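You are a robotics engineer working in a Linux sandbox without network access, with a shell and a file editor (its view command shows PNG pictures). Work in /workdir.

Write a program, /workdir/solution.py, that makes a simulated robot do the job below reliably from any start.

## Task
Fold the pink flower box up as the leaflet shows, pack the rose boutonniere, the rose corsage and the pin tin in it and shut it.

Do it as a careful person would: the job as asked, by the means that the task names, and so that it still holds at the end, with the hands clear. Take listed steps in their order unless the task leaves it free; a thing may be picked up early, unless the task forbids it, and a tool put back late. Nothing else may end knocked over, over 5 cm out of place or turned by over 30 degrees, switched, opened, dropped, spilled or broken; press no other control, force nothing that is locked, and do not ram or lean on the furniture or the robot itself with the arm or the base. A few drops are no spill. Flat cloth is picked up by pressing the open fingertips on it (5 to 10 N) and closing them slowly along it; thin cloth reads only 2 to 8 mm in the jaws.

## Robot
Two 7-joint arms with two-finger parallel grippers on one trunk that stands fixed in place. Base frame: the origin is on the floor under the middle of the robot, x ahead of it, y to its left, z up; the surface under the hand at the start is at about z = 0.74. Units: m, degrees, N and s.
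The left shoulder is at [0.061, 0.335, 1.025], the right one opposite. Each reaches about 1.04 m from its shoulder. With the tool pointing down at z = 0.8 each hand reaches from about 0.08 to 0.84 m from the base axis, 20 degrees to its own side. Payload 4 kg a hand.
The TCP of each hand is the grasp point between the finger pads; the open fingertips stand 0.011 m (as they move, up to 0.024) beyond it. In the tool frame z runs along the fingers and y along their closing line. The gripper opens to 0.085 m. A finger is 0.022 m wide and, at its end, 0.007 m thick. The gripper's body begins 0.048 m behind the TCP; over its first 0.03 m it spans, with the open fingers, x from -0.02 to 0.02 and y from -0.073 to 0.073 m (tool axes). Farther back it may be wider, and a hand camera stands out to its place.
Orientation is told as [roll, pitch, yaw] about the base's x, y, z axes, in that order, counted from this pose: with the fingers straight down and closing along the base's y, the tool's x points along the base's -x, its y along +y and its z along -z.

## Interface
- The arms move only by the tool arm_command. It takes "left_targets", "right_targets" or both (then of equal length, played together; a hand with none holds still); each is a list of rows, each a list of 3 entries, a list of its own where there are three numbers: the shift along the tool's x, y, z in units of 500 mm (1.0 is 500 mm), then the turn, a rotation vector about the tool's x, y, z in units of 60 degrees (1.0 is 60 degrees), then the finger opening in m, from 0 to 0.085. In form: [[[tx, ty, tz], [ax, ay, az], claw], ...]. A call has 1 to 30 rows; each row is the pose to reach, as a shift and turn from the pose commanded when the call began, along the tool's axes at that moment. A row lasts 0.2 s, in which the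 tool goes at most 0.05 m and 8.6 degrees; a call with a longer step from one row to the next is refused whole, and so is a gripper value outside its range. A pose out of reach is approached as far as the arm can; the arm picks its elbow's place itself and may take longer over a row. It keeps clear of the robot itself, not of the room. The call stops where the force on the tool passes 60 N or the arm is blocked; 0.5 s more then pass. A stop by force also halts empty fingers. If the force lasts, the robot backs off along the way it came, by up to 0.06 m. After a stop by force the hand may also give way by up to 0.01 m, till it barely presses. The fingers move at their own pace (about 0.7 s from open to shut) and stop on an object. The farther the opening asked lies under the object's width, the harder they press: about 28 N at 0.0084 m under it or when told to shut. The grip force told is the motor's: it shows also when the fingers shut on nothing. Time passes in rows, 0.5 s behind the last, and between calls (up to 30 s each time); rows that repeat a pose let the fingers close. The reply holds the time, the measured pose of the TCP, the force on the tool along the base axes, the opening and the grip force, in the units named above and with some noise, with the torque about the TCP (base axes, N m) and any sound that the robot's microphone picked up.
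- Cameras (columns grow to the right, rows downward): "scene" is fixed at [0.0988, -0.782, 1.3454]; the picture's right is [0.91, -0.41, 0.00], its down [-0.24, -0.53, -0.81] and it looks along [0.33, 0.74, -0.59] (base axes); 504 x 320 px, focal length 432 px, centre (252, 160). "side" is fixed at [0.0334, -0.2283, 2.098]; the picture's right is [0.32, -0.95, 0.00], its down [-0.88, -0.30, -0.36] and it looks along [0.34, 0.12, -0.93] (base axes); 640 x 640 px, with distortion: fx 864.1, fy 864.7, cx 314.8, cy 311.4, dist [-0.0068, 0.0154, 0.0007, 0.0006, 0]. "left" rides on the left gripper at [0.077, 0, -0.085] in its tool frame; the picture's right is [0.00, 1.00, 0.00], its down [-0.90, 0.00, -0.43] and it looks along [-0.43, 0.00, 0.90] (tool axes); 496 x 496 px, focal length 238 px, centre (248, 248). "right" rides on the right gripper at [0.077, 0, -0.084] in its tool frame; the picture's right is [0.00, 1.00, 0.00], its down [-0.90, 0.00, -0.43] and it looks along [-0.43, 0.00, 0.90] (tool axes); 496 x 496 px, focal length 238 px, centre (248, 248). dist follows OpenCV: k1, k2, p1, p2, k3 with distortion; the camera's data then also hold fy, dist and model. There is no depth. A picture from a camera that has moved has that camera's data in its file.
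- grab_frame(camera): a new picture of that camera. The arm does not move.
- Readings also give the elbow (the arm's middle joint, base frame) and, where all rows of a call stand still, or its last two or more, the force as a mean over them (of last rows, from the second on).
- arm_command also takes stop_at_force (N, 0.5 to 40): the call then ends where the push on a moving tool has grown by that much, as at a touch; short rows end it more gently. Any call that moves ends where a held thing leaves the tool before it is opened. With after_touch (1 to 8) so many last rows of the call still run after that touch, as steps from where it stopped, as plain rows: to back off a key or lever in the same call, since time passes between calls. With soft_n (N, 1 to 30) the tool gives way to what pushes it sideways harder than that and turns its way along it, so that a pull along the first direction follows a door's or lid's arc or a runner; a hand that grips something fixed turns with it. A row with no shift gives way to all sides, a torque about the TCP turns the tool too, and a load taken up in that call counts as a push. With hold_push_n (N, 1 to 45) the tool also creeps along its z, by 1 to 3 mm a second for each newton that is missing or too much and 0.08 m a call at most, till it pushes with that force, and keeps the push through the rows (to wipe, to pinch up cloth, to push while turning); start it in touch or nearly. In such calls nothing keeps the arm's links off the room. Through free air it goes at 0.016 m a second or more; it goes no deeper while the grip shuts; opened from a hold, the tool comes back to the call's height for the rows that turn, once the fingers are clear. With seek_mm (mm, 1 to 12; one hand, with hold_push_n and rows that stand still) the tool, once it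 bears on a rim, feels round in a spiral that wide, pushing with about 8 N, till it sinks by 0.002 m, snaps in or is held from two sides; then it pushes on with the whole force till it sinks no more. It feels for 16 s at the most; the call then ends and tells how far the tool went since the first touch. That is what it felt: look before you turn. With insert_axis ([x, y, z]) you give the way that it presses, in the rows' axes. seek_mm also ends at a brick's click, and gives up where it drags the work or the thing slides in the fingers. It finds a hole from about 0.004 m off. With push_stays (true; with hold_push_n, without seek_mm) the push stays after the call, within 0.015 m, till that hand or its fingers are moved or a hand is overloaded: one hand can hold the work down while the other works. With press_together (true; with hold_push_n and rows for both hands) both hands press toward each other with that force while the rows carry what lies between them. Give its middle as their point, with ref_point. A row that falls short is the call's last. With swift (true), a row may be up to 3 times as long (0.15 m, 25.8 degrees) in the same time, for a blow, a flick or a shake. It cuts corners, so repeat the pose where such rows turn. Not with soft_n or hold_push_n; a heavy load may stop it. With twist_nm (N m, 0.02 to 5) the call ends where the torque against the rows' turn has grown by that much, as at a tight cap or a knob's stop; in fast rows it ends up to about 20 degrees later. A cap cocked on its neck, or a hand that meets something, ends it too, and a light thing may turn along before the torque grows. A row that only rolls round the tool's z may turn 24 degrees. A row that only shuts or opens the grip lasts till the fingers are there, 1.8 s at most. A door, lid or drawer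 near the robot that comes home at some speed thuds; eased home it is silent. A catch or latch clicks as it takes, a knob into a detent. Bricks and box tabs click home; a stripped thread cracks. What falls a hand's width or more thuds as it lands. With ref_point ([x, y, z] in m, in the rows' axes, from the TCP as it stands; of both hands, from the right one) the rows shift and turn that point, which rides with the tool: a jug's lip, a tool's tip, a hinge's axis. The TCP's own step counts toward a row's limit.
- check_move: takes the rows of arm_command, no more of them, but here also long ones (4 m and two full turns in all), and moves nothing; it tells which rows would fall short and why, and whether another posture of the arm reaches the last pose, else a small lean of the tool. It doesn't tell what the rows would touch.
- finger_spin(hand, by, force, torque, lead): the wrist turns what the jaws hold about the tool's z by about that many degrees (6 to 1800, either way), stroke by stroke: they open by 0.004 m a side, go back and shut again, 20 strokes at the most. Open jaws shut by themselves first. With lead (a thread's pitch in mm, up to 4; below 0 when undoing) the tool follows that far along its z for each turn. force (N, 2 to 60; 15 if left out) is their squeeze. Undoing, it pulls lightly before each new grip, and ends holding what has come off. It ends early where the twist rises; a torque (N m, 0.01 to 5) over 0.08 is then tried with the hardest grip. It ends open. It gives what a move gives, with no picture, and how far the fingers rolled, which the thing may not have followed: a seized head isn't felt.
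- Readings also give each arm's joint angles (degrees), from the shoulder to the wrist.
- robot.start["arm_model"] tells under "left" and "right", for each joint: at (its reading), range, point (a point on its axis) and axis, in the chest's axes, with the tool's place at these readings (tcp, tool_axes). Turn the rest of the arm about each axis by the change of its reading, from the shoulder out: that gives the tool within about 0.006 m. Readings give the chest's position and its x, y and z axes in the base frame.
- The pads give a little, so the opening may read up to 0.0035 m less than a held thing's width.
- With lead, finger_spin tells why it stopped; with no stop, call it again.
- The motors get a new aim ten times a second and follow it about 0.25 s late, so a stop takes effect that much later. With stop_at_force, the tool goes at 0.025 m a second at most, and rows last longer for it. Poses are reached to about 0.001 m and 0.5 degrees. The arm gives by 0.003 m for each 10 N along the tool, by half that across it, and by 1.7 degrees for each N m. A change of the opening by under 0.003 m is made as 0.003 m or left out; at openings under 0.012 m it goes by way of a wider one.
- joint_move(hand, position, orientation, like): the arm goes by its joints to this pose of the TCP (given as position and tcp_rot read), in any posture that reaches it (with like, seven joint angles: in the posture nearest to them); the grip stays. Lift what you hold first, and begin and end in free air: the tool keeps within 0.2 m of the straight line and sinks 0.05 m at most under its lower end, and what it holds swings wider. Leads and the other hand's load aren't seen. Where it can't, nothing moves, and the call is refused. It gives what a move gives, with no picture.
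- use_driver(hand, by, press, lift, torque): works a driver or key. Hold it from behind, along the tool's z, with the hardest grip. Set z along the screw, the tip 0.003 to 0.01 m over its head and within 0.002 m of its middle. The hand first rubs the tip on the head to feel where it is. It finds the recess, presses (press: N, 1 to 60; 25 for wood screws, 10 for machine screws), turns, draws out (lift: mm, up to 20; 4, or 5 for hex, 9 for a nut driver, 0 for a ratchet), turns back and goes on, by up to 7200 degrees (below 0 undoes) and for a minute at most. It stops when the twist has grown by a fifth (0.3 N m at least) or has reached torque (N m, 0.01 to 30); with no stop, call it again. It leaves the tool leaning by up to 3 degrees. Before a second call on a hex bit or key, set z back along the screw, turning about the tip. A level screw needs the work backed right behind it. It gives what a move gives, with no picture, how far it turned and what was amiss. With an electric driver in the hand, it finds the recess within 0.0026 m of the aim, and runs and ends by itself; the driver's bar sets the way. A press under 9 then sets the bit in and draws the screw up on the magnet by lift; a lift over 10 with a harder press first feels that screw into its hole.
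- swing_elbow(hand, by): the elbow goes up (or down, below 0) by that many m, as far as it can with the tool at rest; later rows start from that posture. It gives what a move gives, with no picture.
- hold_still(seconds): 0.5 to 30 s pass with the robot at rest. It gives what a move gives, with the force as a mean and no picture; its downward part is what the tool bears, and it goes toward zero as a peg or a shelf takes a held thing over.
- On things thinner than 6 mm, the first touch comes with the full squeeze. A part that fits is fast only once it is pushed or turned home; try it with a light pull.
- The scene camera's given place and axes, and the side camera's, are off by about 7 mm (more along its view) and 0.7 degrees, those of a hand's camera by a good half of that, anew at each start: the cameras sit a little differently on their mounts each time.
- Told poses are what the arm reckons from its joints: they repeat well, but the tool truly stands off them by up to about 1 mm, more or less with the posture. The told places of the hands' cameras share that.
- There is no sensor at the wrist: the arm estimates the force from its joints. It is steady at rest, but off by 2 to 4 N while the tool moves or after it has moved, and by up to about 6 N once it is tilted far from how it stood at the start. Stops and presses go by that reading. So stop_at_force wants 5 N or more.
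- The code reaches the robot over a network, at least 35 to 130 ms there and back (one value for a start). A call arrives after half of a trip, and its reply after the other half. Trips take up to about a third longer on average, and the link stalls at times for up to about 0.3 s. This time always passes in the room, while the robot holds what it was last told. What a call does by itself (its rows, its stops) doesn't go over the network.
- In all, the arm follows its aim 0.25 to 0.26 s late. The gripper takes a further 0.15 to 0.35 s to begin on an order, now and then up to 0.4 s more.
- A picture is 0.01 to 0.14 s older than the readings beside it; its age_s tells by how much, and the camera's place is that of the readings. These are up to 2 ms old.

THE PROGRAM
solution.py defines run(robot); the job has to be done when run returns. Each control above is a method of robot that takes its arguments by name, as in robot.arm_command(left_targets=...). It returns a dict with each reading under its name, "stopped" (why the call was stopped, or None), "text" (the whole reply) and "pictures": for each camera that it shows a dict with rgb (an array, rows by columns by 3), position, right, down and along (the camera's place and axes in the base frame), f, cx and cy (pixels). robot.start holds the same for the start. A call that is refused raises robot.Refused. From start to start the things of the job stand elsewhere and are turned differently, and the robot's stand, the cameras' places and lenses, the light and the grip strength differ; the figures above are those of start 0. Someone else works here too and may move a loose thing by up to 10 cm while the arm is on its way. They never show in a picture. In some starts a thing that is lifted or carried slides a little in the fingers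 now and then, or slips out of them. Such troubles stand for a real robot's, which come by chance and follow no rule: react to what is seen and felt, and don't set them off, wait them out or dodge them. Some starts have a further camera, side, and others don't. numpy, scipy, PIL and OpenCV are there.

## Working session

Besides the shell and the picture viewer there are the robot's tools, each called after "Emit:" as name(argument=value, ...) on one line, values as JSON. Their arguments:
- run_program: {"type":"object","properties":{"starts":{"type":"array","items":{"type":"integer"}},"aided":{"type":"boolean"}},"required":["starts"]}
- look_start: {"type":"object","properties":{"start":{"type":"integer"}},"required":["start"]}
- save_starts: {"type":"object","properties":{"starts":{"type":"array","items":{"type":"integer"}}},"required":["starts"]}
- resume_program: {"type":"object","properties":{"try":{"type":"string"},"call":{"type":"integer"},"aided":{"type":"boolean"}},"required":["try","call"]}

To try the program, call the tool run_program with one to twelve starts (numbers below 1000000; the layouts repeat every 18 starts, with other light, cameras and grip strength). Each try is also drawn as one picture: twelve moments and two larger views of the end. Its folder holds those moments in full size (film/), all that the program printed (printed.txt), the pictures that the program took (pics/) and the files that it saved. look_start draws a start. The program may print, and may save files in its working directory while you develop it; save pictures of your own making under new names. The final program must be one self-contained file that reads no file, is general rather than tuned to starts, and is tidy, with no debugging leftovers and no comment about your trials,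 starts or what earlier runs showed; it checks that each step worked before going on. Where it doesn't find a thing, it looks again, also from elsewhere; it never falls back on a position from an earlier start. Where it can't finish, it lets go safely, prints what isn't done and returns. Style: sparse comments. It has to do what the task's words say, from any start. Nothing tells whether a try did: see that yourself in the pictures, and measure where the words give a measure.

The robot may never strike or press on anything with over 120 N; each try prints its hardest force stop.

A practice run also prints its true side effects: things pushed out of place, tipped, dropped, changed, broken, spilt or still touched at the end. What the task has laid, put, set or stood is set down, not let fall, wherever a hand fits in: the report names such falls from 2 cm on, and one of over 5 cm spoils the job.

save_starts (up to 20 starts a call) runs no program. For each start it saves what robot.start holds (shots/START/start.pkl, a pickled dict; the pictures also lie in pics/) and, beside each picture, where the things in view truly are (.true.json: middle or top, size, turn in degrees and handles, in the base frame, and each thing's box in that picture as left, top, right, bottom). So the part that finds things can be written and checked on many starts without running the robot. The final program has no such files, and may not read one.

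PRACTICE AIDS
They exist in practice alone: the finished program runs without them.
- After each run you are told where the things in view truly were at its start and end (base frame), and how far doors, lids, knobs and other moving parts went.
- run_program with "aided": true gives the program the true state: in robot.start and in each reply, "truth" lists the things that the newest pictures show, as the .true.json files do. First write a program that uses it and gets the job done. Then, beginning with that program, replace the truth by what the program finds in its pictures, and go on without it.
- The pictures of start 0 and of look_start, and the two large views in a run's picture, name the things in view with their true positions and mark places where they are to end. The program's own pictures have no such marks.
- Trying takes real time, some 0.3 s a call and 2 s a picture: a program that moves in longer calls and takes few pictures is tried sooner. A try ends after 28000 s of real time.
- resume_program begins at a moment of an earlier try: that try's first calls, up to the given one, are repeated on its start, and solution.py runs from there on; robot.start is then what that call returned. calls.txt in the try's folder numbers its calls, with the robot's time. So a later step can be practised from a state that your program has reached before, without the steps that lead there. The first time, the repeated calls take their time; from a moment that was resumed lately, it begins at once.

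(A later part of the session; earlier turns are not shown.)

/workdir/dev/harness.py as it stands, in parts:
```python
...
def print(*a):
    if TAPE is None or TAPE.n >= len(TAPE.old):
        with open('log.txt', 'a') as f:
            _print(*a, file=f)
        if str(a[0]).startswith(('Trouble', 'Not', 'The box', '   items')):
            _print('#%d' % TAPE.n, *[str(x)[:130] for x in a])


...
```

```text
truly, parts that move: pink flower box inner wall turns from 90 (shut) to 0 (open) degrees: -0 at the start, -0 to 108.9 on the way, 98.1 at the end; pink flower box lid turns from 90 (shut) to 0 (open) degrees: 0 at the start, -0.3 to 91.7 on the way, 91.7 at the end; pink flower box wall top turns from 90 (shut) to 0 (open) degrees: -0 at the start, -0 to 98.1 on the way, 81.1 at the end; pink flower box back wall turns from 90 (shut) to 0 (open) degrees: -0 at the start, -0 to 90.4 on the way, 87.8 at the end; pink flower box right lid wing turns from 90 (shut) to 0 (open) degrees: 0 at the start, 0 to 156.9 on the way, 92.2 at the end; pink flower box right back ear turns from 90 (shut) to 0 (open) degrees: 0 at the start, -68.5 to 146.4 on the way, 89.5 at the end; pink flower box front wall turns from 90 (shut) to 0 (open) degrees: -0 at the start, -0 to 90.5 on the way, 89.6 at the end; pink flower box lid flap turns from 90 (shut) to 0 (open) degrees: 0 at the start, 0 to 116.9 on the way, 88 at the end
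The box is folded, packed and shut.

start 284: the program ran to its end; ended at 1075 s after 619 calls; force stops 0; side effects: none; picture: runs/091_start284/film.png
truly, at the start (base frame, m): pink flower box middle [0.579, -0.064, 0.741], turned 23.0 degrees; rose boutonniere middle [0.45, -0.332, 0.753], turned -33.0 degrees; pink flower box inside top [0.578, -0.063, 0.743], turned 23.0 degrees; rose corsage middle [0.554, 0.435, 0.755], turned 76.0 degrees; pin tin middle [0.627, -0.435, 0.75], turned -116.0 degrees; pink flower box lid middle [0.493, 0.134, 0.741], turned to 0.0 degrees (shut 90.0, open 0.0); pink flower box right lid wing middle [0.587, 0.179, 0.741], turned to 0.0 degrees (shut 90.0, open 0.0); pink flower box lid flap middle [0.452, 0.227, 0.741], turned to 0.0 degrees (shut 90.0, open 0.0); pink flower box left front ear middle [0.515, -0.209, 0.741], turned to -0.0 degrees (shut 90.0, open 0.0); pink flower box back wall middle [0.534, 0.037, 0.741], turned to -0.0 degrees (shut 90.0, open 0.0); pink flower box left lid wing middle [0.395, 0.096, 0.741], turned to 0.0 degrees (shut 90.0, open 0.0); pink flower box right back ear middle [0.642, 0.08, 0.741], turned to 0.0 degrees (shut 90.0, open 0.0); pink flower box left side middle [0.472, -0.11, 0.741], turned to -0.0 degrees (shut 90.0, open 0.0); pink flower box left back ear middle [0.43, -0.011, 0.741], turned to 0.0 degrees (shut 90.0, open 0.0); pink flower box wall top middle [0.635, -0.196, 0.741], turned to -0.0 degrees (shut 90.0, open 0.0); pink flower box front wall middle [0.623, -0.166, 0.741], turned to -0.0 degrees (shut 90.0, open 0.0)
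truly, at the end (base frame, m): pink flower box middle [0.457, -0.059, 0.741], turned -2.0 degrees; rose boutonniere middle [0.474, -0.057, 0.756], turned -1.0 degrees; pink flower box inside top [0.457, -0.057, 0.743], turned -2.0 degrees; rose corsage middle [0.455, -0.097, 0.758], turned 2.0 degrees; pin tin middle [0.458, -0.008, 0.753], turned 5.0 degrees; pink flower box wall top middle [0.455, -0.137, 0.8], turned to 81.2 degrees (shut 90.0, open 0.0); pink flower box front wall middle [0.455, -0.14, 0.771], turned to 89.6 degrees (shut 90.0, open 0.0); pink flower box left front ear middle [0.397, -0.135, 0.771], turned to 89.6 degrees (shut 90.0, open 0.0); pink flower box lid flap middle [0.455, -0.129, 0.776], turned to 88.0 degrees (shut 90.0, open 0.0); pink flower box inner wall middle [0.455, -0.133, 0.772], turned to 98.0 degrees (shut 90.0, open 0.0); pink flower box back wall middle [0.459, 0.024, 0.771], turned to 87.8 degrees (shut 90.0, open 0.0); pink flower box left back ear middle [0.402, 0.021, 0.771], turned to 89.5 degrees (shut 90.0, open 0.0); pink flower box right front ear middle [0.512, -0.139, 0.771], turned to 89.6 degrees (shut 90.0, open 0.0); pink flower box right back ear middle [0.517, 0.018, 0.771], turned to 89.5 degrees (shut 90.0, open 0.0)
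truly, parts that move: pink flower box lid turns from 90 (shut) to 0 (open) degrees: 0 at the start, -0.2 to 91.8 on the way, 91.8 at the end; pink flower box right lid wing turns from 90 (shut) to 0 (open) degrees: 0 at the start, 0 to 155.8 on the way, 91.5 at the end; pink flower box lid flap turns from 90 (shut) to 0 (open) degrees: 0 at the start, 0 to 117.8 on the way, 88 at the end; pink flower box left front ear turns from 90 (shut) to 0 (open) degrees: -0 at the start, -74.2 to 145.5 on the way, 89.6 at the end; pink flower box back wall turns from 90 (shut) to 0 (open) degrees: -0 at the start, -0 to 90.4 on the way, 87.8 at the end; pink flower box left lid wing turns from 90 (shut) to 0 (open) degrees: 0 at the start, 0 to 156.6 on the way, 92.1 at the end; pink flower box right back ear turns from 90 (shut) to 0 (open) degrees: 0 at the start, -68.1 to 143.1 on the way, 89.5 at the end; pink flower box left side turns from 90 (shut) to 0 (open) degrees: -0 at the start, -0 to 159.8 on the way, 89.6 at the end
Trouble in folding a side up: the card hasn't stayed as it was folded
The box is folded, packed and shut.

start 285: the program ran to its end; ended at 1027 s after 572 calls; force stops 0; side effects: none; picture: runs/091_start285/film.png
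truly, at the start (base frame, m): pink flower box middle [0.567, -0.056, 0.741], turned 18.0 degrees; rose boutonniere middle [0.559, -0.302, 0.753], turned -5.0 degrees; pink flower box inside top [0.567, -0.054, 0.743], turned 18.0 degrees; rose corsage middle [0.78, 0.219, 0.755], turned 145.0 degrees; pin tin middle [0.452, -0.349, 0.75], turned 57.0 degrees; pink flower box lid middle [0.499, 0.15, 0.741], turned to 0.0 degrees (shut 90.0, open 0.0); pink flower box right lid wing middle [0.597, 0.186, 0.741], turned to 0.0 degrees (shut 90.0, open 0.0); pink flower box lid flap middle [0.468, 0.245, 0.741], turned to 0.0 degrees (shut 90.0, open 0.0); pink flower box inner wall middle [0.622, -0.222, 0.741], turned to -0.0 degrees (shut 90.0, open 0.0); pink flower box back wall middle [0.532, 0.05, 0.741], turned to -0.0 degrees (shut 90.0, open 0.0); pink flower box left lid wing middle [0.399, 0.12, 0.741], turned to 0.0 degrees (shut 90.0, open 0.0); pink flower box wall top middle [0.612, -0.192, 0.741], turned to -0.0 degrees (shut 90.0, open 0.0); pink flower box left front ear middle [0.491, -0.194, 0.741], turned to -0.0 degrees (shut 90.0, open 0.0); pink flower box right back ear middle [0.643, 0.083, 0.741], turned to 0.0 degrees (shut 90.0, open 0.0); pink flower box front wall middle [0.602, -0.161, 0.741], turned to -0.0 degrees (shut 90.0, open 0.0); pink flower box left back ear middle [0.424, 0.01, 0.741], turned to 0.0 degrees (shut 90.0, open 0.0)
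truly, at the end (base frame, m): pink flower box middle [0.457, -0.062, 0.741], turned -2.0 degrees; rose boutonniere middle [0.474, -0.061, 0.756], turned -2.0 degrees; pink flower box inside top [0.457, -0.06, 0.743], turned -2.0 degrees; rose corsage middle [0.454, -0.097, 0.758], turned 3.0 degrees; pin tin middle [0.458, -0.012, 0.753], turned 177.0 degrees; pink flower box wall top middle [0.454, -0.14, 0.8], turned to 81.6 degrees (shut 90.0, open 0.0); pink flower box front wall middle [0.454, -0.143, 0.771], turned to 89.6 degrees (shut 90.0, open 0.0); pink flower box lid flap middle [0.454, -0.132, 0.776], turned to 88.0 degrees (shut 90.0, open 0.0); pink flower box left front ear middle [0.397, -0.138, 0.771], turned to 89.6 degrees (shut 90.0, open 0.0); pink flower box left back ear middle [0.402, 0.019, 0.771], turned to 89.5 degrees (shut 90.0, open 0.0); pink flower box back wall middle [0.459, 0.021, 0.771], turned to 87.8 degrees (shut 90.0, open 0.0); pink flower box inner wall middle [0.454, -0.136, 0.772], turned to 97.7 degrees (shut 90.0, open 0.0); pink flower box right front ear middle [0.511, -0.142, 0.771], turned to 89.6 degrees (shut 90.0, open 0.0); pink flower box right back ear middle [0.517, 0.015, 0.771], turned to 89.5 degrees (shut 90.0, open 0.0)
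truly, parts that move: pink flower box lid turns from 90 (shut) to 0 (open) degrees: 0 at the start, -0.2 to 91.8 on the way, 91.8 at the end; pink flower box right lid wing turns from 90 (shut) to 0 (open) degrees: 0 at the start, 0 to 156.3 on the way, 91.7 at the end; pink flower box lid flap turns from 90 (shut) to 0 (open) degrees: 0 at the start, 0 to 117.2 on the way, 88 at the end; pink flower box inner wall turns from 90 (shut) to 0 (open) degrees: -0 at the start, -0 to 108.6 on the way, 97.7 at the end; pink flower box back wall turns from 90 (shut) to 0 (open) degrees: -0 at the start, -0 to 90.4 on the way, 87.8 at the end; pink flower box left lid wing turns from 90 (shut) to 0 (open) degrees: 0 at the start, 0 to 156.9 on the way, 92.4 at the end; pink flower box wall top turns from 90 (shut) to 0 (open) degrees: -0 at the start, -0 to 98.2 on the way, 81.6 at the end; pink flower box left front ear turns from 90 (shut) to 0 (open) degrees: -0 at the start, -74.2 to 145 on the way, 89.6 at the end
The box is folded, packed and shut.

start 287: the program ran to its end; ended at 1006 s after 587 calls; force stops 0; side effects: none; picture: runs/091_start287/film.png
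truly, at the start (base frame, m): pink flower box middle [0.61, 0.079, 0.741], turned -174.0 degrees; rose boutonniere middle [0.724, -0.297, 0.753], turned -3.0 degrees; pink flower box inside top [0.61, 0.077, 0.743], turned -174.0 degrees; rose corsage middle [0.718, 0.47, 0.755], turned -47.0 degrees; pin tin middle [0.8, -0.382, 0.75], turned 142.0 degrees; pink flower box right front ear middle [0.484, 0.174, 0.741], turned to -0.0 degrees (shut 90.0, open 0.0); pink flower box right lid wing middle [0.528, -0.151, 0.741], turned to 0.0 degrees (shut 90.0, open 0.0); pink flower box right side middle [0.495, 0.067, 0.741], turned to -0.0 degrees (shut 90.0, open 0.0); pink flower box lid flap middle [0.642, -0.237, 0.741], turned to 0.0 degrees (shut 90.0, open 0.0); pink flower box wall top middle [0.595, 0.221, 0.741], turned to -0.0 degrees (shut 90.0, open 0.0); pink flower box front wall middle [0.598, 0.189, 0.741], turned to -0.0 degrees (shut 90.0, open 0.0); pink flower box inner wall middle [0.592, 0.253, 0.741], turned to -0.0 degrees (shut 90.0, open 0.0); pink flower box lid middle [0.632, -0.137, 0.741], turned to 0.0 degrees (shut 90.0, open 0.0); pink flower box right back ear middle [0.506, -0.04, 0.741], turned to 0.0 degrees (shut 90.0, open 0.0); pink flower box back wall middle [0.621, -0.032, 0.741], turned to -0.0 degrees (shut 90.0, open 0.0); pink flower box left lid wing middle [0.736, -0.129, 0.741], turned to 0.0 degrees (shut 90.0, open 0.0)
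truly, at the end (base frame, m): pink flower box middle [0.502, 0.064, 0.741], turned -178.0 degrees; rose boutonniere middle [0.521, 0.062, 0.756], turned 3.0 degrees; pink flower box inside top [0.502, 0.062, 0.743], turned -178.0 degrees; rose corsage middle [0.501, 0.104, 0.758], turned 178.0 degrees; pin tin middle [0.504, 0.017, 0.753], turned -68.0 degrees; pink flower box wall top middle [0.5, 0.143, 0.8], turned to 81.3 degrees (shut 90.0, open 0.0); pink flower box right front ear middle [0.443, 0.141, 0.771], turned to 89.6 degrees (shut 90.0, open 0.0); pink flower box right back ear middle [0.447, -0.016, 0.771], turned to 89.5 degrees (shut 90.0, open 0.0); pink flower box front wall middle [0.5, 0.146, 0.771], turned to 89.6 degrees (shut 90.0, open 0.0); pink flower box lid flap middle [0.5, 0.134, 0.776], turned to 88.0 degrees (shut 90.0, open 0.0); pink flower box inner wall middle [0.5, 0.139, 0.772], turned to 97.9 degrees (shut 90.0, open 0.0); pink flower box back wall middle [0.505, -0.018, 0.771], turned to 87.8 degrees (shut 90.0, open 0.0); pink flower box left front ear middle [0.557, 0.144, 0.771], turned to 89.6 degrees (shut 90.0, open 0.0); pink flower box left back ear middle [0.562, -0.013, 0.771], turned to 89.5 degrees (shut 90.0, open 0.0)
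truly, parts that move: pink flower box right front ear turns from 90 (shut) to 0 (open) degrees: -0 at the start, -73.3 to 144.8 on the way, 89.6 at the end; pink flower box right lid wing turns from 90 (shut) to 0 (open) degrees: 0 at the start, 0 to 157.7 on the way, 92.5 at the end; pink flower box right side turns from 90 (shut) to 0 (open) degrees: -0 at the start, -0 to 159.5 on the way, 89.4 at the end; pink flower box lid flap turns from 90 (shut) to 0 (open) degrees: 0 at the start, 0 to 117.7 on the way, 88 at the end; pink flower box wall top turns from 90 (shut) to 0 (open) degrees: -0 at the start, -0 to 98 on the way, 81.3 at the end; pink flower box front wall turns from 90 (shut) to 0 (open) degrees: -0 at the start, -0.1 to 90.5 on the way, 89.6 at the end; pink flower box inner wall turns from 90 (shut) to 0 (open) degrees: -0 at the start, -0.2 to 109.8 on the way, 97.9 at the end; pink flower box lid turns from 90 (shut) to 0 (open) degrees: 0 at the start, -0.3 to 91.8 on the way, 91.8 at the end
The box is folded, packed and shut.

start 288: the program ran to its end; ended at 970 s after 580 calls; force stops 0; side effects: none; picture: runs/091_start288/film.png
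truly, at the start (base frame, m): pink flower box middle [0.463, -0.114, 0.741], turned -14.0 degrees; rose boutonniere middle [0.449, -0.391, 0.753], turned 7.0 degrees; pink flower box inside top [0.464, -0.113, 0.743], turned -14.0 degrees; rose corsage middle [0.588, 0.284, 0.755], turned 21.0 degrees; pin tin middle [0.357, -0.377, 0.75], turned -62.0 degrees; pink flower box lid middle [0.515, 0.096, 0.741], turned to 0.0 degrees (shut 90.0, open 0.0); pink flower box inner wall middle [0.421, -0.284, 0.741], turned to -0.0 degrees (shut 90.0, open 0.0); pink flower box right front ear middle [0.55, -0.246, 0.741], turned to -0.0 degrees (shut 90.0, open 0.0); pink flower box right lid wing middle [0.617, 0.074, 0.741], turned to 0.0 degrees (shut 90.0, open 0.0); pink flower box wall top middle [0.429, -0.253, 0.741], turned to -0.0 degrees (shut 90.0, open 0.0); pink flower box lid flap middle [0.539, 0.194, 0.741], turned to 0.0 degrees (shut 90.0, open 0.0); pink flower box back wall middle [0.49, -0.007, 0.741], turned to -0.0 degrees (shut 90.0, open 0.0); pink flower box left lid wing middle [0.414, 0.124, 0.741], turned to 0.0 degrees (shut 90.0, open 0.0); pink flower box front wall middle [0.437, -0.222, 0.741], turned to -0.0 degrees (shut 90.0, open 0.0); pink flower box right back ear middle [0.601, -0.037, 0.741], turned to 0.0 degrees (shut 90.0, open 0.0); flower box leaflet middle [0.778, 0.015, 0.873], turned -86.0 degrees
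truly, at the end (base frame, m): pink flower box middle [0.444, -0.065, 0.741], turned -1.0 degrees; rose boutonniere middle [0.463, -0.062, 0.756], turned -1.0 degrees; pink flower box inside top [0.444, -0.063, 0.743], turned -1.0 degrees; rose corsage middle [0.443, -0.103, 0.758], turned 4.0 degrees; pin tin middle [0.443, -0.016, 0.753], turned 87.0 degrees; pink flower box wall top middle [0.443, -0.144, 0.8], turned to 81.4 degrees (shut 90.0, open 0.0); pink flower box front wall middle [0.443, -0.147, 0.771], turned to 89.6 degrees (shut 90.0, open 0.0); pink flower box lid flap middle [0.443, -0.135, 0.776], turned to 88.0 degrees (shut 90.0, open 0.0); pink flower box back wall middle [0.446, 0.018, 0.771], turned to 87.8 degrees (shut 90.0, open 0.0); pink flower box inner wall middle [0.443, -0.14, 0.772], turned to 97.8 degrees (shut 90.0, open 0.0); pink flower box left front ear middle [0.386, -0.143, 0.771], turned to 89.6 degrees (shut 90.0, open 0.0); pink flower box left back ear middle [0.388, 0.014, 0.771], turned to 89.5 degrees (shut 90.0, open 0.0); pink flower box right front ear middle [0.5, -0.145, 0.771], turned to 89.6 degrees (shut 90.0, open 0.0); pink flower box right back ear middle [0.503, 0.012, 0.771], turned to 89.5 degrees (shut 90.0, open 0.0)
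truly, parts that move: pink flower box lid turns from 90 (shut) to 0 (open) degrees: 0 at the start, -0.2 to 91.8 on the way, 91.8 at the end; pink flower box inner wall turns from 90 (shut) to 0 (open) degrees: -0 at the start, -0 to 109.1 on the way, 97.8 at the end; pink flower box right front ear turns from 90 (shut) to 0 (open) degrees: -0 at the start, -70.2 to 144.5 on the way, 89.6 at the end; pink flower box right lid wing turns from 90 (shut) to 0 (open) degrees: 0 at the start, 0 to 155.2 on the way, 91.3 at the end; pink flower box wall top turns from 90 (shut) to 0 (open) degrees: -0 at the start, -0 to 98.3 on the way, 81.4 at the end; pink flower box lid flap turns from 90 (shut) to 0 (open) degrees: 0 at the start, 0 to 117 on the way, 88 at the end; pink flower box back wall turns from 90 (shut) to 0 (open) degrees: -0 at the start, -0 to 90.4 on the way, 87.8 at the end; pink flower box left lid wing turns from 90 (shut) to 0 (open) degrees: 0 at the start, 0 to 156.8 on the way, 92.3 at the end
The box is folded, packed and shut.

start 290: the program ran to its end; ended at 1015 s after 591 calls; force stops 0; side effects: none; picture: runs/091_start290/film.png
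truly, at the start (base frame, m): pink flower box middle [0.525, 0.008, 0.741], turned -142.0 degrees; rose boutonniere middle [0.529, -0.336, 0.753], turned 21.0 degrees; pink flower box inside top [0.526, 0.006, 0.743], turned -142.0 degrees; rose corsage middle [0.582, 0.376, 0.755], turned -154.0 degrees; pin tin middle [0.44, -0.34, 0.75], turned 4.0 degrees; pink flower box inner wall middle [0.417, 0.146, 0.741], turned to -0.0 degrees (shut 90.0, open 0.0); pink flower box wall top middle [0.437, 0.121, 0.741], turned to -0.0 degrees (shut 90.0, open 0.0); pink flower box front wall middle [0.457, 0.095, 0.741], turned to -0.0 degrees (shut 90.0, open 0.0); pink flower box left front ear middle [0.55, 0.163, 0.741], turned to -0.0 degrees (shut 90.0, open 0.0); pink flower box right lid wing middle [0.577, -0.23, 0.741], turned to 0.0 degrees (shut 90.0, open 0.0); pink flower box right back ear middle [0.5, -0.148, 0.741], turned to 0.0 degrees (shut 90.0, open 0.0); pink flower box right front ear middle [0.367, 0.022, 0.741], turned to -0.0 degrees (shut 90.0, open 0.0); pink flower box left side middle [0.616, 0.079, 0.741], turned to -0.0 degrees (shut 90.0, open 0.0); pink flower box right side middle [0.433, -0.063, 0.741], turned to -0.0 degrees (shut 90.0, open 0.0); pink flower box lid middle [0.658, -0.163, 0.741], turned to 0.0 degrees (shut 90.0, open 0.0); pink flower box back wall middle [0.593, -0.08, 0.741], turned to -0.0 degrees (shut 90.0, open 0.0)
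truly, at the end (base frame, m): pink flower box middle [0.455, 0.083, 0.741], turned -178.0 degrees; rose boutonniere middle [0.471, 0.082, 0.756], turned 2.0 degrees; pink flower box inside top [0.455, 0.082, 0.743], turned -178.0 degrees; pin tin middle [0.454, 0.039, 0.753], turned 123.0 degrees; pink flower box wall top middle [0.452, 0.162, 0.8], turned to 81.3 degrees (shut 90.0, open 0.0); pink flower box front wall middle [0.452, 0.165, 0.771], turned to 89.6 degrees (shut 90.0, open 0.0); pink flower box lid flap middle [0.452, 0.153, 0.776], turned to 88.0 degrees (shut 90.0, open 0.0); pink flower box right front ear middle [0.395, 0.159, 0.771], turned to 89.6 degrees (shut 90.0, open 0.0); pink flower box inner wall middle [0.452, 0.158, 0.772], turned to 97.9 degrees (shut 90.0, open 0.0); pink flower box right back ear middle [0.401, 0.003, 0.771], turned to 89.5 degrees (shut 90.0, open 0.0); pink flower box back wall middle [0.458, 0.001, 0.771], turned to 87.8 degrees (shut 90.0, open 0.0); pink flower box left front ear middle [0.509, 0.164, 0.77], turned to 89.6 degrees (shut 90.0, open 0.0); pink flower box left back ear middle [0.515, 0.007, 0.77], turned to 89.5 degrees (shut 90.0, open 0.0)
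truly, parts that move: pink flower box inner wall turns from 90 (shut) to 0 (open) degrees: -0 at the start, -0 to 109.8 on the way, 97.9 at the end; pink flower box wall top turns from 90 (shut) to 0 (open) degrees: -0 at the start, -0 to 98.2 on the way, 81.3 at the end; pink flower box front wall turns from 90 (shut) to 0 (open) degrees: -0 at the start, -0 to 90.5 on the way, 89.6 at the end; pink flower box left front ear turns from 90 (shut) to 0 (open) degrees: -0 at the start, -70 to 144.6 on the way, 89.6 at the end; pink flower box right lid wing turns from 90 (shut) to 0 (open) degrees: 0 at the start, 0 to 155.9 on the way, 91.6 at the end; pink flower box right back ear turns from 90 (shut) to 0 (open) degrees: 0 at the start, -74.1 to 146.2 on the way, 89.5 at the end; pink flower box right front ear turns from 90 (shut) to 0 (open) degrees: -0 at the start, -74.1 to 142.9 on the way, 89.6 at the end; pink flower box left side turns from 90 (shut) to 0 (open) degrees: -0 at the start, -0 to 158.5 on the way, 90 at the end
The box is folded, packed and shut.

start 292: the program ran to its end; ended at 1015 s after 610 calls; force stops 0; side effects: none; picture: runs/091_start292/film.png
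truly, at the start (base frame, m): pink flower box middle [0.4, -0.046, 0.741], turned -1.0 degrees; rose boutonniere middle [0.478, -0.348, 0.753], turned 6.0 degrees; pink flower box inside top [0.4, -0.044, 0.743], turned -1.0 degrees; rose corsage middle [0.573, 0.391, 0.755], turned 154.0 degrees; pin tin middle [0.27, -0.434, 0.75], turned -97.0 degrees; flower box leaflet middle [0.719, 0.076, 0.873], turned -93.0 degrees; pink flower box right lid wing middle [0.51, 0.171, 0.741], turned to 0.0 degrees (shut 90.0, open 0.0); pink flower box right back ear middle [0.518, 0.059, 0.741], turned to 0.0 degrees (shut 90.0, open 0.0); pink flower box lid middle [0.406, 0.171, 0.741], turned to 0.0 degrees (shut 90.0, open 0.0); pink flower box back wall middle [0.403, 0.065, 0.741], turned to -0.0 degrees (shut 90.0, open 0.0); pink flower box right side middle [0.516, -0.049, 0.741], turned to -0.0 degrees (shut 90.0, open 0.0); pink flower box inner wall middle [0.396, -0.221, 0.741], turned to -0.0 degrees (shut 90.0, open 0.0); pink flower box lid flap middle [0.408, 0.271, 0.741], turned to 0.0 degrees (shut 90.0, open 0.0); pink flower box wall top middle [0.396, -0.189, 0.741], turned to -0.0 degrees (shut 90.0, open 0.0); pink flower box right front ear middle [0.513, -0.156, 0.741], turned to -0.0 degrees (shut 90.0, open 0.0); pink flower box left lid wing middle [0.302, 0.177, 0.741], turned to 0.0 degrees (shut 90.0, open 0.0)
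truly, at the end (base frame, m): pink flower box middle [0.401, -0.013, 0.741], turned 2.0 degrees; rose boutonniere middle [0.418, -0.01, 0.756], turned 3.0 degrees; pink flower box inside top [0.401, -0.011, 0.743], turned 2.0 degrees; rose corsage middle [0.402, -0.051, 0.758], turned -175.0 degrees; pin tin middle [0.4, 0.041, 0.753], turned 24.0 degrees; pink flower box wall top middle [0.403, -0.091, 0.8], turned to 82.0 degrees (shut 90.0, open 0.0); pink flower box front wall middle [0.403, -0.094, 0.771], turned to 89.6 degrees (shut 90.0, open 0.0); pink flower box back wall middle [0.398, 0.07, 0.771], turned to 87.8 degrees (shut 90.0, open 0.0); pink flower box lid flap middle [0.403, -0.083, 0.776], turned to 88.0 degrees (shut 90.0, open 0.0); pink flower box inner wall middle [0.403, -0.087, 0.772], turned to 97.2 degrees (shut 90.0, open 0.0); pink flower box right back ear middle [0.456, 0.068, 0.771], turned to 89.5 degrees (shut 90.0, open 0.0); pink flower box right front ear middle [0.461, -0.089, 0.771], turned to 89.6 degrees (shut 90.0, open 0.0); pink flower box left front ear middle [0.346, -0.093, 0.771], turned to 89.6 degrees (shut 90.0, open 0.0); pink flower box left back ear middle [0.341, 0.064, 0.771], turned to 89.5 degrees (shut 90.0, open 0.0); pink flower box lid middle [0.4, -0.005, 0.8], turned to 91.8 degrees (shut 90.0, open 0.0)
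truly, parts that move: pink flower box right lid wing turns from 90 (shut) to 0 (open) degrees: 0 at the start, 0 to 155.8 on the way, 91.6 at the end; pink flower box right back ear turns from 90 (shut) to 0 (open) degrees: 0 at the start, -69.3 to 143.5 on the way, 89.5 at the end; pink flower box lid turns from 90 (shut) to 0 (open) degrees: 0 at the start, -0.3 to 91.8 on the way, 91.8 at the end; pink flower box back wall turns from 90 (shut) to 0 (open) degrees: -0 at the start, -0 to 90.4 on the way, 87.8 at the end; pink flower box right side turns from 90 (shut) to 0 (open) degrees: -0 at the start, -0 to 158.3 on the way, 89.3 at the end; pink flower box inner wall turns from 90 (shut) to 0 (open) degrees: -0 at the start, -0 to 109.2 on the way, 97.2 at the end; pink flower box lid flap turns from 90 (shut) to 0 (open) degrees: 0 at the start, 0 to 117.9 on the way, 88 at the end; pink flower box wall top turns from 90 (shut) to 0 (open) degrees: -0 at the start, -0 to 98.3 on the way, 82 at the end
Trouble in packing the rose corsage: the rose corsage has been moved
The box is folded, packed and shut.

start 293: the program ran to its end; ended at 1016 s after 600 calls; force stops 0; side effects: none; picture: runs/091_start293/film.png
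truly, at the start (base frame, m): pink flower box middle [0.374, 0.155, 0.741], turned -166.0 degrees; rose boutonniere middle [0.636, -0.195, 0.753], turned -22.0 degrees; pink flower box inside top [0.374, 0.154, 0.743], turned -166.0 degrees; rose corsage middle [0.452, 0.417, 0.755], turned 20.0 degrees; pin tin middle [0.405, -0.307, 0.75], turned -27.0 degrees; pink flower box left front ear middle [0.46, 0.288, 0.741], turned to -0.0 degrees (shut 90.0, open 0.0); pink flower box left side middle [0.486, 0.183, 0.741], turned to -0.0 degrees (shut 90.0, open 0.0); pink flower box front wall middle [0.347, 0.263, 0.741], turned to -0.0 degrees (shut 90.0, open 0.0); pink flower box lid flap middle [0.451, -0.152, 0.741], turned to 0.0 degrees (shut 90.0, open 0.0); pink flower box wall top middle [0.339, 0.294, 0.741], turned to -0.0 degrees (shut 90.0, open 0.0); flower box leaflet middle [0.75, 0.205, 0.873], turned -102.0 degrees; pink flower box left back ear middle [0.512, 0.079, 0.741], turned to 0.0 degrees (shut 90.0, open 0.0); pink flower box inner wall middle [0.331, 0.325, 0.741], turned to -0.0 degrees (shut 90.0, open 0.0); pink flower box lid middle [0.426, -0.055, 0.741], turned to 0.0 degrees (shut 90.0, open 0.0); pink flower box right lid wing middle [0.326, -0.083, 0.741], turned to 0.0 degrees (shut 90.0, open 0.0); pink flower box left lid wing middle [0.528, -0.033, 0.741], turned to 0.0 degrees (shut 90.0, open 0.0)
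truly, at the end (base frame, m): pink flower box middle [0.399, 0.091, 0.741], turned 169.0 degrees; rose boutonniere middle [0.419, 0.085, 0.756], turned -12.0 degrees; pink flower box inside top [0.399, 0.089, 0.743], turned 169.0 degrees; rose corsage middle [0.409, 0.127, 0.758], turned -15.0 degrees; pin tin middle [0.391, 0.047, 0.753], turned 93.0 degrees; pink flower box wall top middle [0.414, 0.168, 0.8], turned to 81.2 degrees (shut 90.0, open 0.0); pink flower box front wall middle [0.415, 0.171, 0.771], turned to 89.6 degrees (shut 90.0, open 0.0); pink flower box right front ear middle [0.358, 0.179, 0.771], turned to 89.6 degrees (shut 90.0, open 0.0); pink flower box lid flap middle [0.413, 0.16, 0.776], turned to 88.0 degrees (shut 90.0, open 0.0); pink flower box inner wall middle [0.413, 0.164, 0.772], turned to 98.0 degrees (shut 90.0, open 0.0); pink flower box left back ear middle [0.44, 0.003, 0.77], turned to 89.5 degrees (shut 90.0, open 0.0); pink flower box left front ear middle [0.47, 0.157, 0.77], turned to 89.6 degrees (shut 90.0, open 0.0); pink flower box back wall middle [0.384, 0.01, 0.771], turned to 87.8 degrees (shut 90.0, open 0.0); pink flower box right back ear middle [0.328, 0.025, 0.771], turned to 89.5 degrees (shut 90.0, open 0.0)
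truly, parts that move: pink flower box left front ear turns from 90 (shut) to 0 (open) degrees: -0 at the start, -71.1 to 144.7 on the way, 89.6 at the end; pink flower box left side turns from 90 (shut) to 0 (open) degrees: -0 at the start, -0 to 158.9 on the way, 90.1 at the end; pink flower box front wall turns from 90 (shut) to 0 (open) degrees: -0 at the start, -0 to 90.5 on the way, 89.6 at the end; pink flower box lid flap turns from 90 (shut) to 0 (open) degrees: 0 at the start, 0 to 118.3 on the way, 88 at the end; pink flower box wall top turns from 90 (shut) to 0 (open) degrees: -0 at the start, -0 to 98.3 on the way, 81.2 at the end; pink flower box left back ear turns from 90 (shut) to 0 (open) degrees: 0 at the start, -71.1 to 146.7 on the way, 89.5 at the end; pink flower box inner wall turns from 90 (shut) to 0 (open) degrees: -0 at the start, -0 to 109.2 on the way, 98 at the end; pink flower box lid turns from 90 (shut) to 0 (open) degrees: 0 at the start, -0.3 to 91.8 on the way, 91.8 at the end
The box is folded, packed and shut.

start 294: the program ran to its end; ended at 1068 s after 649 calls; force stops 0; side effects: none; picture: runs/091_start294/film.png
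truly, at the start (base frame, m): pink flower box middle [0.377, -0.125, 0.741], turned 19.0 degrees; rose boutonniere middle [0.381, -0.398, 0.753], turned -16.0 degrees; pink flower box inside top [0.377, -0.123, 0.743], turned 19.0 degrees; rose corsage middle [0.657, 0.313, 0.755], turned 104.0 degrees; pin tin middle [0.47, -0.344, 0.75], turned 8.0 degrees; pink flower box inner wall middle [0.433, -0.29, 0.741], turned to -0.0 degrees (shut 90.0, open 0.0); pink flower box wall top middle [0.423, -0.26, 0.741], turned to -0.0 degrees (shut 90.0, open 0.0); pink flower box front wall middle [0.412, -0.23, 0.741], turned to -0.0 degrees (shut 90.0, open 0.0); pink flower box right front ear middle [0.521, -0.19, 0.741], turned to -0.0 degrees (shut 90.0, open 0.0); pink flower box right back ear middle [0.452, 0.014, 0.741], turned to 0.0 degrees (shut 90.0, open 0.0); pink flower box right lid wing middle [0.406, 0.117, 0.741], turned to 0.0 degrees (shut 90.0, open 0.0); flower box leaflet middle [0.721, -0.059, 0.873], turned -75.0 degrees; pink flower box left front ear middle [0.302, -0.263, 0.741], turned to -0.0 degrees (shut 90.0, open 0.0); pink flower box right side middle [0.487, -0.088, 0.741], turned to -0.0 degrees (shut 90.0, open 0.0); pink flower box back wall middle [0.342, -0.02, 0.741], turned to -0.0 degrees (shut 90.0, open 0.0); pink flower box lid middle [0.308, 0.08, 0.741], turned to -0.0 degrees (shut 90.0, open 0.0)
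truly, at the end (base frame, m): pink flower box middle [0.378, -0.013, 0.741], turned -6.0 degrees; rose boutonniere middle [0.396, -0.012, 0.756], turned -5.0 degrees; pink flower box inside top [0.378, -0.011, 0.743], turned -6.0 degrees; rose corsage middle [0.374, -0.054, 0.758], turned -1.0 degrees; pin tin middle [0.383, 0.038, 0.753], turned 127.0 degrees; pink flower box wall top middle [0.37, -0.091, 0.8], turned to 81.8 degrees (shut 90.0, open 0.0); pink flower box right front ear middle [0.427, -0.097, 0.771], turned to 89.6 degrees (shut 90.0, open 0.0); pink flower box back wall middle [0.386, 0.07, 0.771], turned to 87.8 degrees (shut 90.0, open 0.0); pink flower box front wall middle [0.369, -0.094, 0.771], turned to 89.6 degrees (shut 90.0, open 0.0); pink flower box lid flap middle [0.371, -0.083, 0.776], turned to 88.0 degrees (shut 90.0, open 0.0); pink flower box inner wall middle [0.37, -0.087, 0.772], turned to 97.4 degrees (shut 90.0, open 0.0); pink flower box right back ear middle [0.443, 0.059, 0.771], turned to 89.5 degrees (shut 90.0, open 0.0); pink flower box left back ear middle [0.329, 0.071, 0.771], turned to 89.5 degrees (shut 90.0, open 0.0); pink flower box left front ear middle [0.313, -0.085, 0.771], turned to 89.6 degrees (shut 90.0, open 0.0); pink flower box lid middle [0.379, -0.006, 0.8], turned to 91.8 degrees (shut 90.0, open 0.0)
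truly, parts that move: pink flower box inner wall turns from 90 (shut) to 0 (open) degrees: -0 at the start, -0 to 109.8 on the way, 97.4 at the end; pink flower box wall top turns from 90 (shut) to 0 (open) degrees: -0 at the start, -0 to 98.2 on the way, 81.8 at the end; pink flower box front wall turns from 90 (shut) to 0 (open) degrees: -0 at the start, -0 to 90.4 on the way, 89.6 at the end; pink flower box right front ear turns from 90 (shut) to 0 (open) degrees: -0 at the start, -70.3 to 143.9 on the way, 89.6 at the end; pink flower box right back ear turns from 90 (shut) to 0 (open) degrees: 0 at the start, -70.2 to 144 on the way, 89.5 at the end; pink flower box right lid wing turns from 90 (shut) to 0 (open) degrees: 0 at the start, 0 to 156.7 on the way, 91.9 at the end; pink flower box left front ear turns from 90 (shut) to 0 (open) degrees: -0 at the start, -74.6 to 143.7 on the way, 89.6 at the end; pink flower box right side turns from 90 (shut) to 0 (open) degrees: -0 at the start, -0 to 158.6 on the way, 89.3 at the end
Trouble in packing the pin tin: the pin tin has been moved
The box is folded, packed and shut.

start 297: the program ran to its end; ended at 1034 s after 630 calls; force stops 0; side effects: none; picture: runs/091_start297/film.png
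truly, at the start (base frame, m): pink flower box middle [0.34, -0.202, 0.741], turned -13.0 degrees; rose boutonniere middle [0.489, -0.494, 0.753], turned -27.0 degrees; pink flower box inside top [0.34, -0.2, 0.743], turned -13.0 degrees; rose corsage middle [0.322, 0.243, 0.755], turned 139.0 degrees; pin tin middle [0.586, -0.463, 0.75], turned 84.0 degrees; pink flower box lid middle [0.39, 0.009, 0.741], turned to 0.0 degrees (shut 90.0, open 0.0); pink flower box back wall middle [0.365, -0.094, 0.741], turned to -0.0 degrees (shut 90.0, open 0.0); pink flower box left lid wing middle [0.289, 0.036, 0.741], turned to 0.0 degrees (shut 90.0, open 0.0); pink flower box right lid wing middle [0.492, -0.012, 0.741], turned to 0.0 degrees (shut 90.0, open 0.0); pink flower box left back ear middle [0.252, -0.07, 0.741], turned to 0.0 degrees (shut 90.0, open 0.0); pink flower box lid flap middle [0.413, 0.107, 0.741], turned to 0.0 degrees (shut 90.0, open 0.0); pink flower box right back ear middle [0.477, -0.123, 0.741], turned to 0.0 degrees (shut 90.0, open 0.0); pink flower box inner wall middle [0.3, -0.372, 0.741], turned to -0.0 degrees (shut 90.0, open 0.0); pink flower box left side middle [0.227, -0.175, 0.741], turned to -0.0 degrees (shut 90.0, open 0.0); pink flower box wall top middle [0.307, -0.341, 0.741], turned to -0.0 degrees (shut 90.0, open 0.0); pink flower box right side middle [0.453, -0.228, 0.741], turned to -0.0 degrees (shut 90.0, open 0.0)
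truly, at the end (base frame, m): pink flower box middle [0.392, -0.09, 0.741], turned -8.0 degrees; rose boutonniere middle [0.412, -0.091, 0.756], turned -7.0 degrees; pink flower box inside top [0.393, -0.088, 0.743], turned -8.0 degrees; rose corsage middle [0.386, -0.132, 0.758], turned -4.0 degrees; pin tin middle [0.401, -0.041, 0.753], turned -107.0 degrees; pink flower box wall top middle [0.381, -0.167, 0.8], turned to 82.4 degrees (shut 90.0, open 0.0); pink flower box right front ear middle [0.438, -0.175, 0.771], turned to 89.6 degrees (shut 90.0, open 0.0); pink flower box front wall middle [0.381, -0.171, 0.771], turned to 89.6 degrees (shut 90.0, open 0.0); pink flower box lid flap middle [0.383, -0.159, 0.776], turned to 88.0 degrees (shut 90.0, open 0.0); pink flower box inner wall middle [0.382, -0.164, 0.772], turned to 96.9 degrees (shut 90.0, open 0.0); pink flower box back wall middle [0.404, -0.008, 0.771], turned to 87.8 degrees (shut 90.0, open 0.0); pink flower box left back ear middle [0.346, -0.004, 0.771], turned to 89.5 degrees (shut 90.0, open 0.0); pink flower box left front ear middle [0.325, -0.159, 0.771], turned to 89.6 degrees (shut 90.0, open 0.0); pink flower box right back ear middle [0.46, -0.02, 0.771], turned to 89.5 degrees (shut 90.0, open 0.0)
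truly, parts that move: pink flower box lid turns from 90 (shut) to 0 (open) degrees: 0 at the start, -0.3 to 91.8 on the way, 91.8 at the end; pink flower box back wall turns from 90 (shut) to 0 (open) degrees: -0 at the start, -0 to 90.4 on the way, 87.8 at the end; pink flower box left lid wing turns from 90 (shut) to 0 (open) degrees: 0 at the start, 0 to 156 on the way, 91.9 at the end; pink flower box right lid wing turns from 90 (shut) to 0 (open) degrees: 0 at the start, 0 to 155.5 on the way, 91.4 at the end; pink flower box left back ear turns from 90 (shut) to 0 (open) degrees: 0 at the start, -75 to 145.9 on the way, 89.5 at the end; pink flower box lid flap turns from 90 (shut) to 0 (open) degrees: 0 at the start, 0 to 117.1 on the way, 88 at the end; pink flower box right back ear turns from 90 (shut) to 0 (open) degrees: 0 at the start, -70.1 to 144.6 on the way, 89.5 at the end; pink flower box inner wall turns from 90 (shut) to 0 (open) degrees: -0 at the start, -0 to 109.2 on the way, 96.9 at the end
Trouble in packing the pin tin: stopped in row 6 (right hand): the held thing left the tool; the commanded pose is now the measured one
The box is folded, packed and shut.
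```

View /workdir/runs/091_start290/film.png

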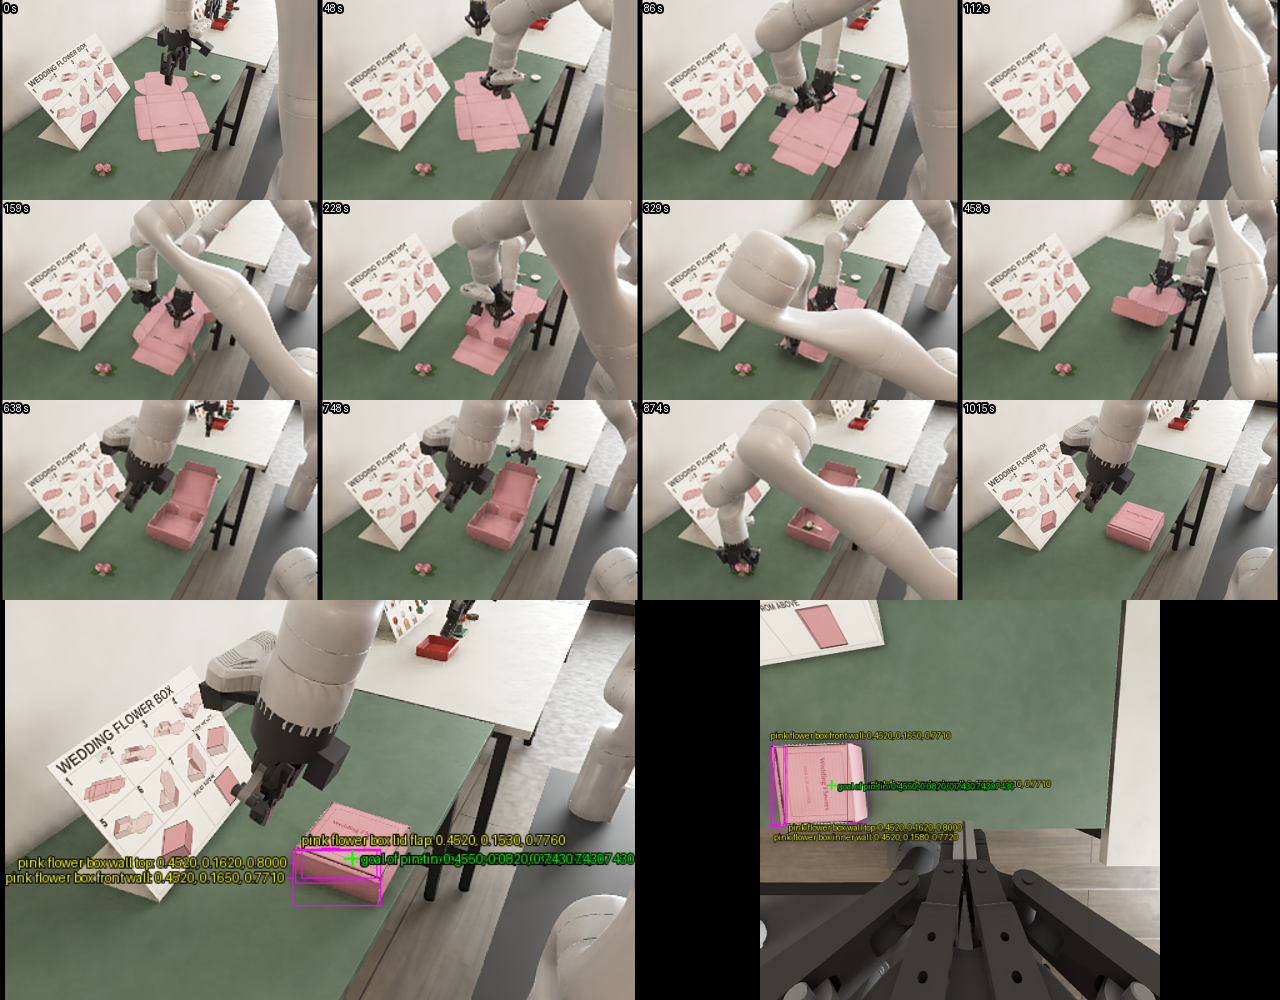

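```bash
cd /workdir && ls runs/091_start297 runs/091_start297/film && ls runs/091_start297/pics | tail -40 && tail -90 runs/091_start297/calls.txt | cut -c1-220
```

```text
runs/091_start297:
calls.txt
film
film.png
pics
printed.txt
solution.py

runs/091_start297/film:
00_0s.png
01_49s.png
02_84s.png
03_126s.png
04_185s.png
05_266s.png
06_329s.png
07_452s.png
08_622s.png
09_767s.png
10_898s.png
11_1034s.png
581_left.json
581_left.png
586_left.json
586_left.png
587_right.json
587_right.png
590_right.json
590_right.png
594_right.json
594_right.png
596_right.json
596_right.png
615_left.json
615_left.png
616_right.json
616_right.png
622_right.json
622_right.png
626_left.json
626_left.png
627_right.json
627_right.png
630_right.json
630_right.png
634_right.json
634_right.png
636_right.json
636_right.png
647_left.json
647_left.png
657_right.json
657_right.png
662_left.json
662_left.png
663_right.json
663_right.png
684_left.json
684_left.png
685_right.json
685_right.png
541 885.7 s arm_command
542 885.8 s grab_frame
543 888.0 s arm_command
544 888.0 s grab_frame
545 890.2 s arm_command
546 891.2 s hold_still
547 892.3 s hold_still
548 893.3 s hold_still
549 894.4 s hold_still
550 895.3 s arm_command
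551 896.3 s arm_command
552 898.0 s arm_command
553 899.9 s arm_command
554 901.0 s hold_still
555 902.0 s hold_still
556 903.1 s hold_still
557 904.1 s hold_still
558 906.0 s arm_command
559 907.2 s arm_command
560 908.2 s arm_command
561 909.9 s arm_command
562 910.0 s grab_frame
563 910.0 s grab_frame
564 911.3 s hold_still
565 912.4 s hold_still
566 913.4 s hold_still
567 914.5 s hold_still
568 917.6 s arm_command
569 917.7 s grab_frame
570 920.9 s arm_command
571 923.2 s arm_command
572 924.2 s arm_command
573 924.2 s grab_frame
574 924.3 s grab_frame
575 926.9 s arm_command
576 928.4 s arm_command
577 928.5 s grab_frame
578 930.1 s arm_command
579 931.1 s arm_command
580 933.3 s arm_command
581 933.3 s grab_frame
582 935.5 s arm_command
583 935.5 s grab_frame
584 937.7 s arm_command
585 938.8 s hold_still
586 939.8 s hold_still
587 940.9 s hold_still
588 941.9 s hold_still
589 942.9 s arm_command
590 943.8 s arm_command
591 948.2 s arm_command
592 949.1 s arm_command
593 949.2 s grab_frame
594 950.4 s arm_command
595 953.2 s arm_command
596 954.3 s hold_still
597 955.3 s hold_still
598 956.4 s hold_still
599 957.4 s hold_still
600 959.6 s arm_command
601 960.9 s arm_command
602 962.5 s arm_command
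603 962.6 s grab_frame
604 963.7 s arm_command
605 966.9 s arm_command
606 969.9 s arm_command
607 970.8 s arm_command
608 970.9 s grab_frame
609 970.9 s grab_frame
610 974.7 s arm_command
611 977.9 s arm_command
612 980.2 s arm_command
613 983.8 s arm_command
614 989.8 s arm_command
615 994.5 s arm_command
616 997.1 s arm_command
617 998.9 s arm_command
618 1000.6 s arm_command
619 1003.6 s arm_command
620 1006.4 s arm_command
621 1009.3 s arm_command
622 1010.5 s arm_command
623 1021.0 s hold_still
624 1022.6 s arm_command
625 1024.1 s arm_command
626 1027.3 s arm_command
627 1030.8 s arm_command
628 1033.9 s joint_move
629 1034.0 s grab_frame
630 1034.0 s grab_frame
```

```bash
cd /workdir && python3 - <<'E'
import glob,os,cv2,numpy as np,json
tiles=[]
for d in sorted(glob.glob('runs/091_start*')):
    ps=sorted(glob.glob(d+'/pics/*.png'),key=lambda p:int(os.path.basename(p).split('_')[0]))
    print(d,[os.path.basename(p) for p in ps[-6:]])
    im=cv2.imread(ps[-5])
    im=cv2.resize(im[0:372,62:434],(320,320))
    cv2.putText(im,d[-3:],(5,20),0,0.7,(0,0,255),2)
    tiles.append(im)
cv2.imwrite('pics/final_trays.png',np.vstack([np.hstack(tiles[i:i+4]) for i in (0,4,8)]))
d='runs/091_start297'
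ps=sorted(glob.glob(d+'/pics/*.png'),key=lambda p:int(os.path.basename(p).split('_')[0]))
tiles=[]
for p in ps[-18:-2]:
    im=cv2.resize(cv2.imread(p),(320,320))
    cv2.putText(im,os.path.basename(p),(5,20),0,0.6,(0,0,255),2)
    tiles.append(im)
cv2.imwrite('pics/final_297.png',np.vstack([np.hstack(tiles[i:i+4]) for i in (0,4,8,12)]))
E
```

```text
runs/091_start281 ['603_left.png', '613_right.png', '618_left.png', '619_right.png', '639_left.png', '640_right.png']
runs/091_start282 ['654_left.png', '665_right.png', '670_left.png', '671_right.png', '691_left.png', '692_right.png']
runs/091_start283 ['609_left.png', '619_right.png', '624_left.png', '625_right.png', '646_left.png', '647_right.png']
runs/091_start284 ['637_left.png', '648_right.png', '653_left.png', '654_right.png', '675_left.png', '676_right.png']
runs/091_start285 ['589_left.png', '599_right.png', '605_left.png', '606_right.png', '626_left.png', '627_right.png']
runs/091_start287 ['605_left.png', '615_right.png', '620_left.png', '621_right.png', '641_left.png', '642_right.png']
runs/091_start288 ['596_left.png', '606_right.png', '611_left.png', '612_right.png', '633_left.png', '634_right.png']
runs/091_start290 ['608_left.png', '618_right.png', '623_left.png', '624_right.png', '644_left.png', '645_right.png']
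runs/091_start292 ['626_left.png', '637_right.png', '642_left.png', '643_right.png', '664_left.png', '665_right.png']
runs/091_start293 ['617_left.png', '627_right.png', '632_left.png', '633_right.png', '655_left.png', '656_right.png']
runs/091_start294 ['667_left.png', '678_right.png', '683_left.png', '684_right.png', '704_left.png', '705_right.png']
runs/091_start297 ['647_left.png', '657_right.png', '662_left.png', '663_right.png', '684_left.png', '685_right.png']
```

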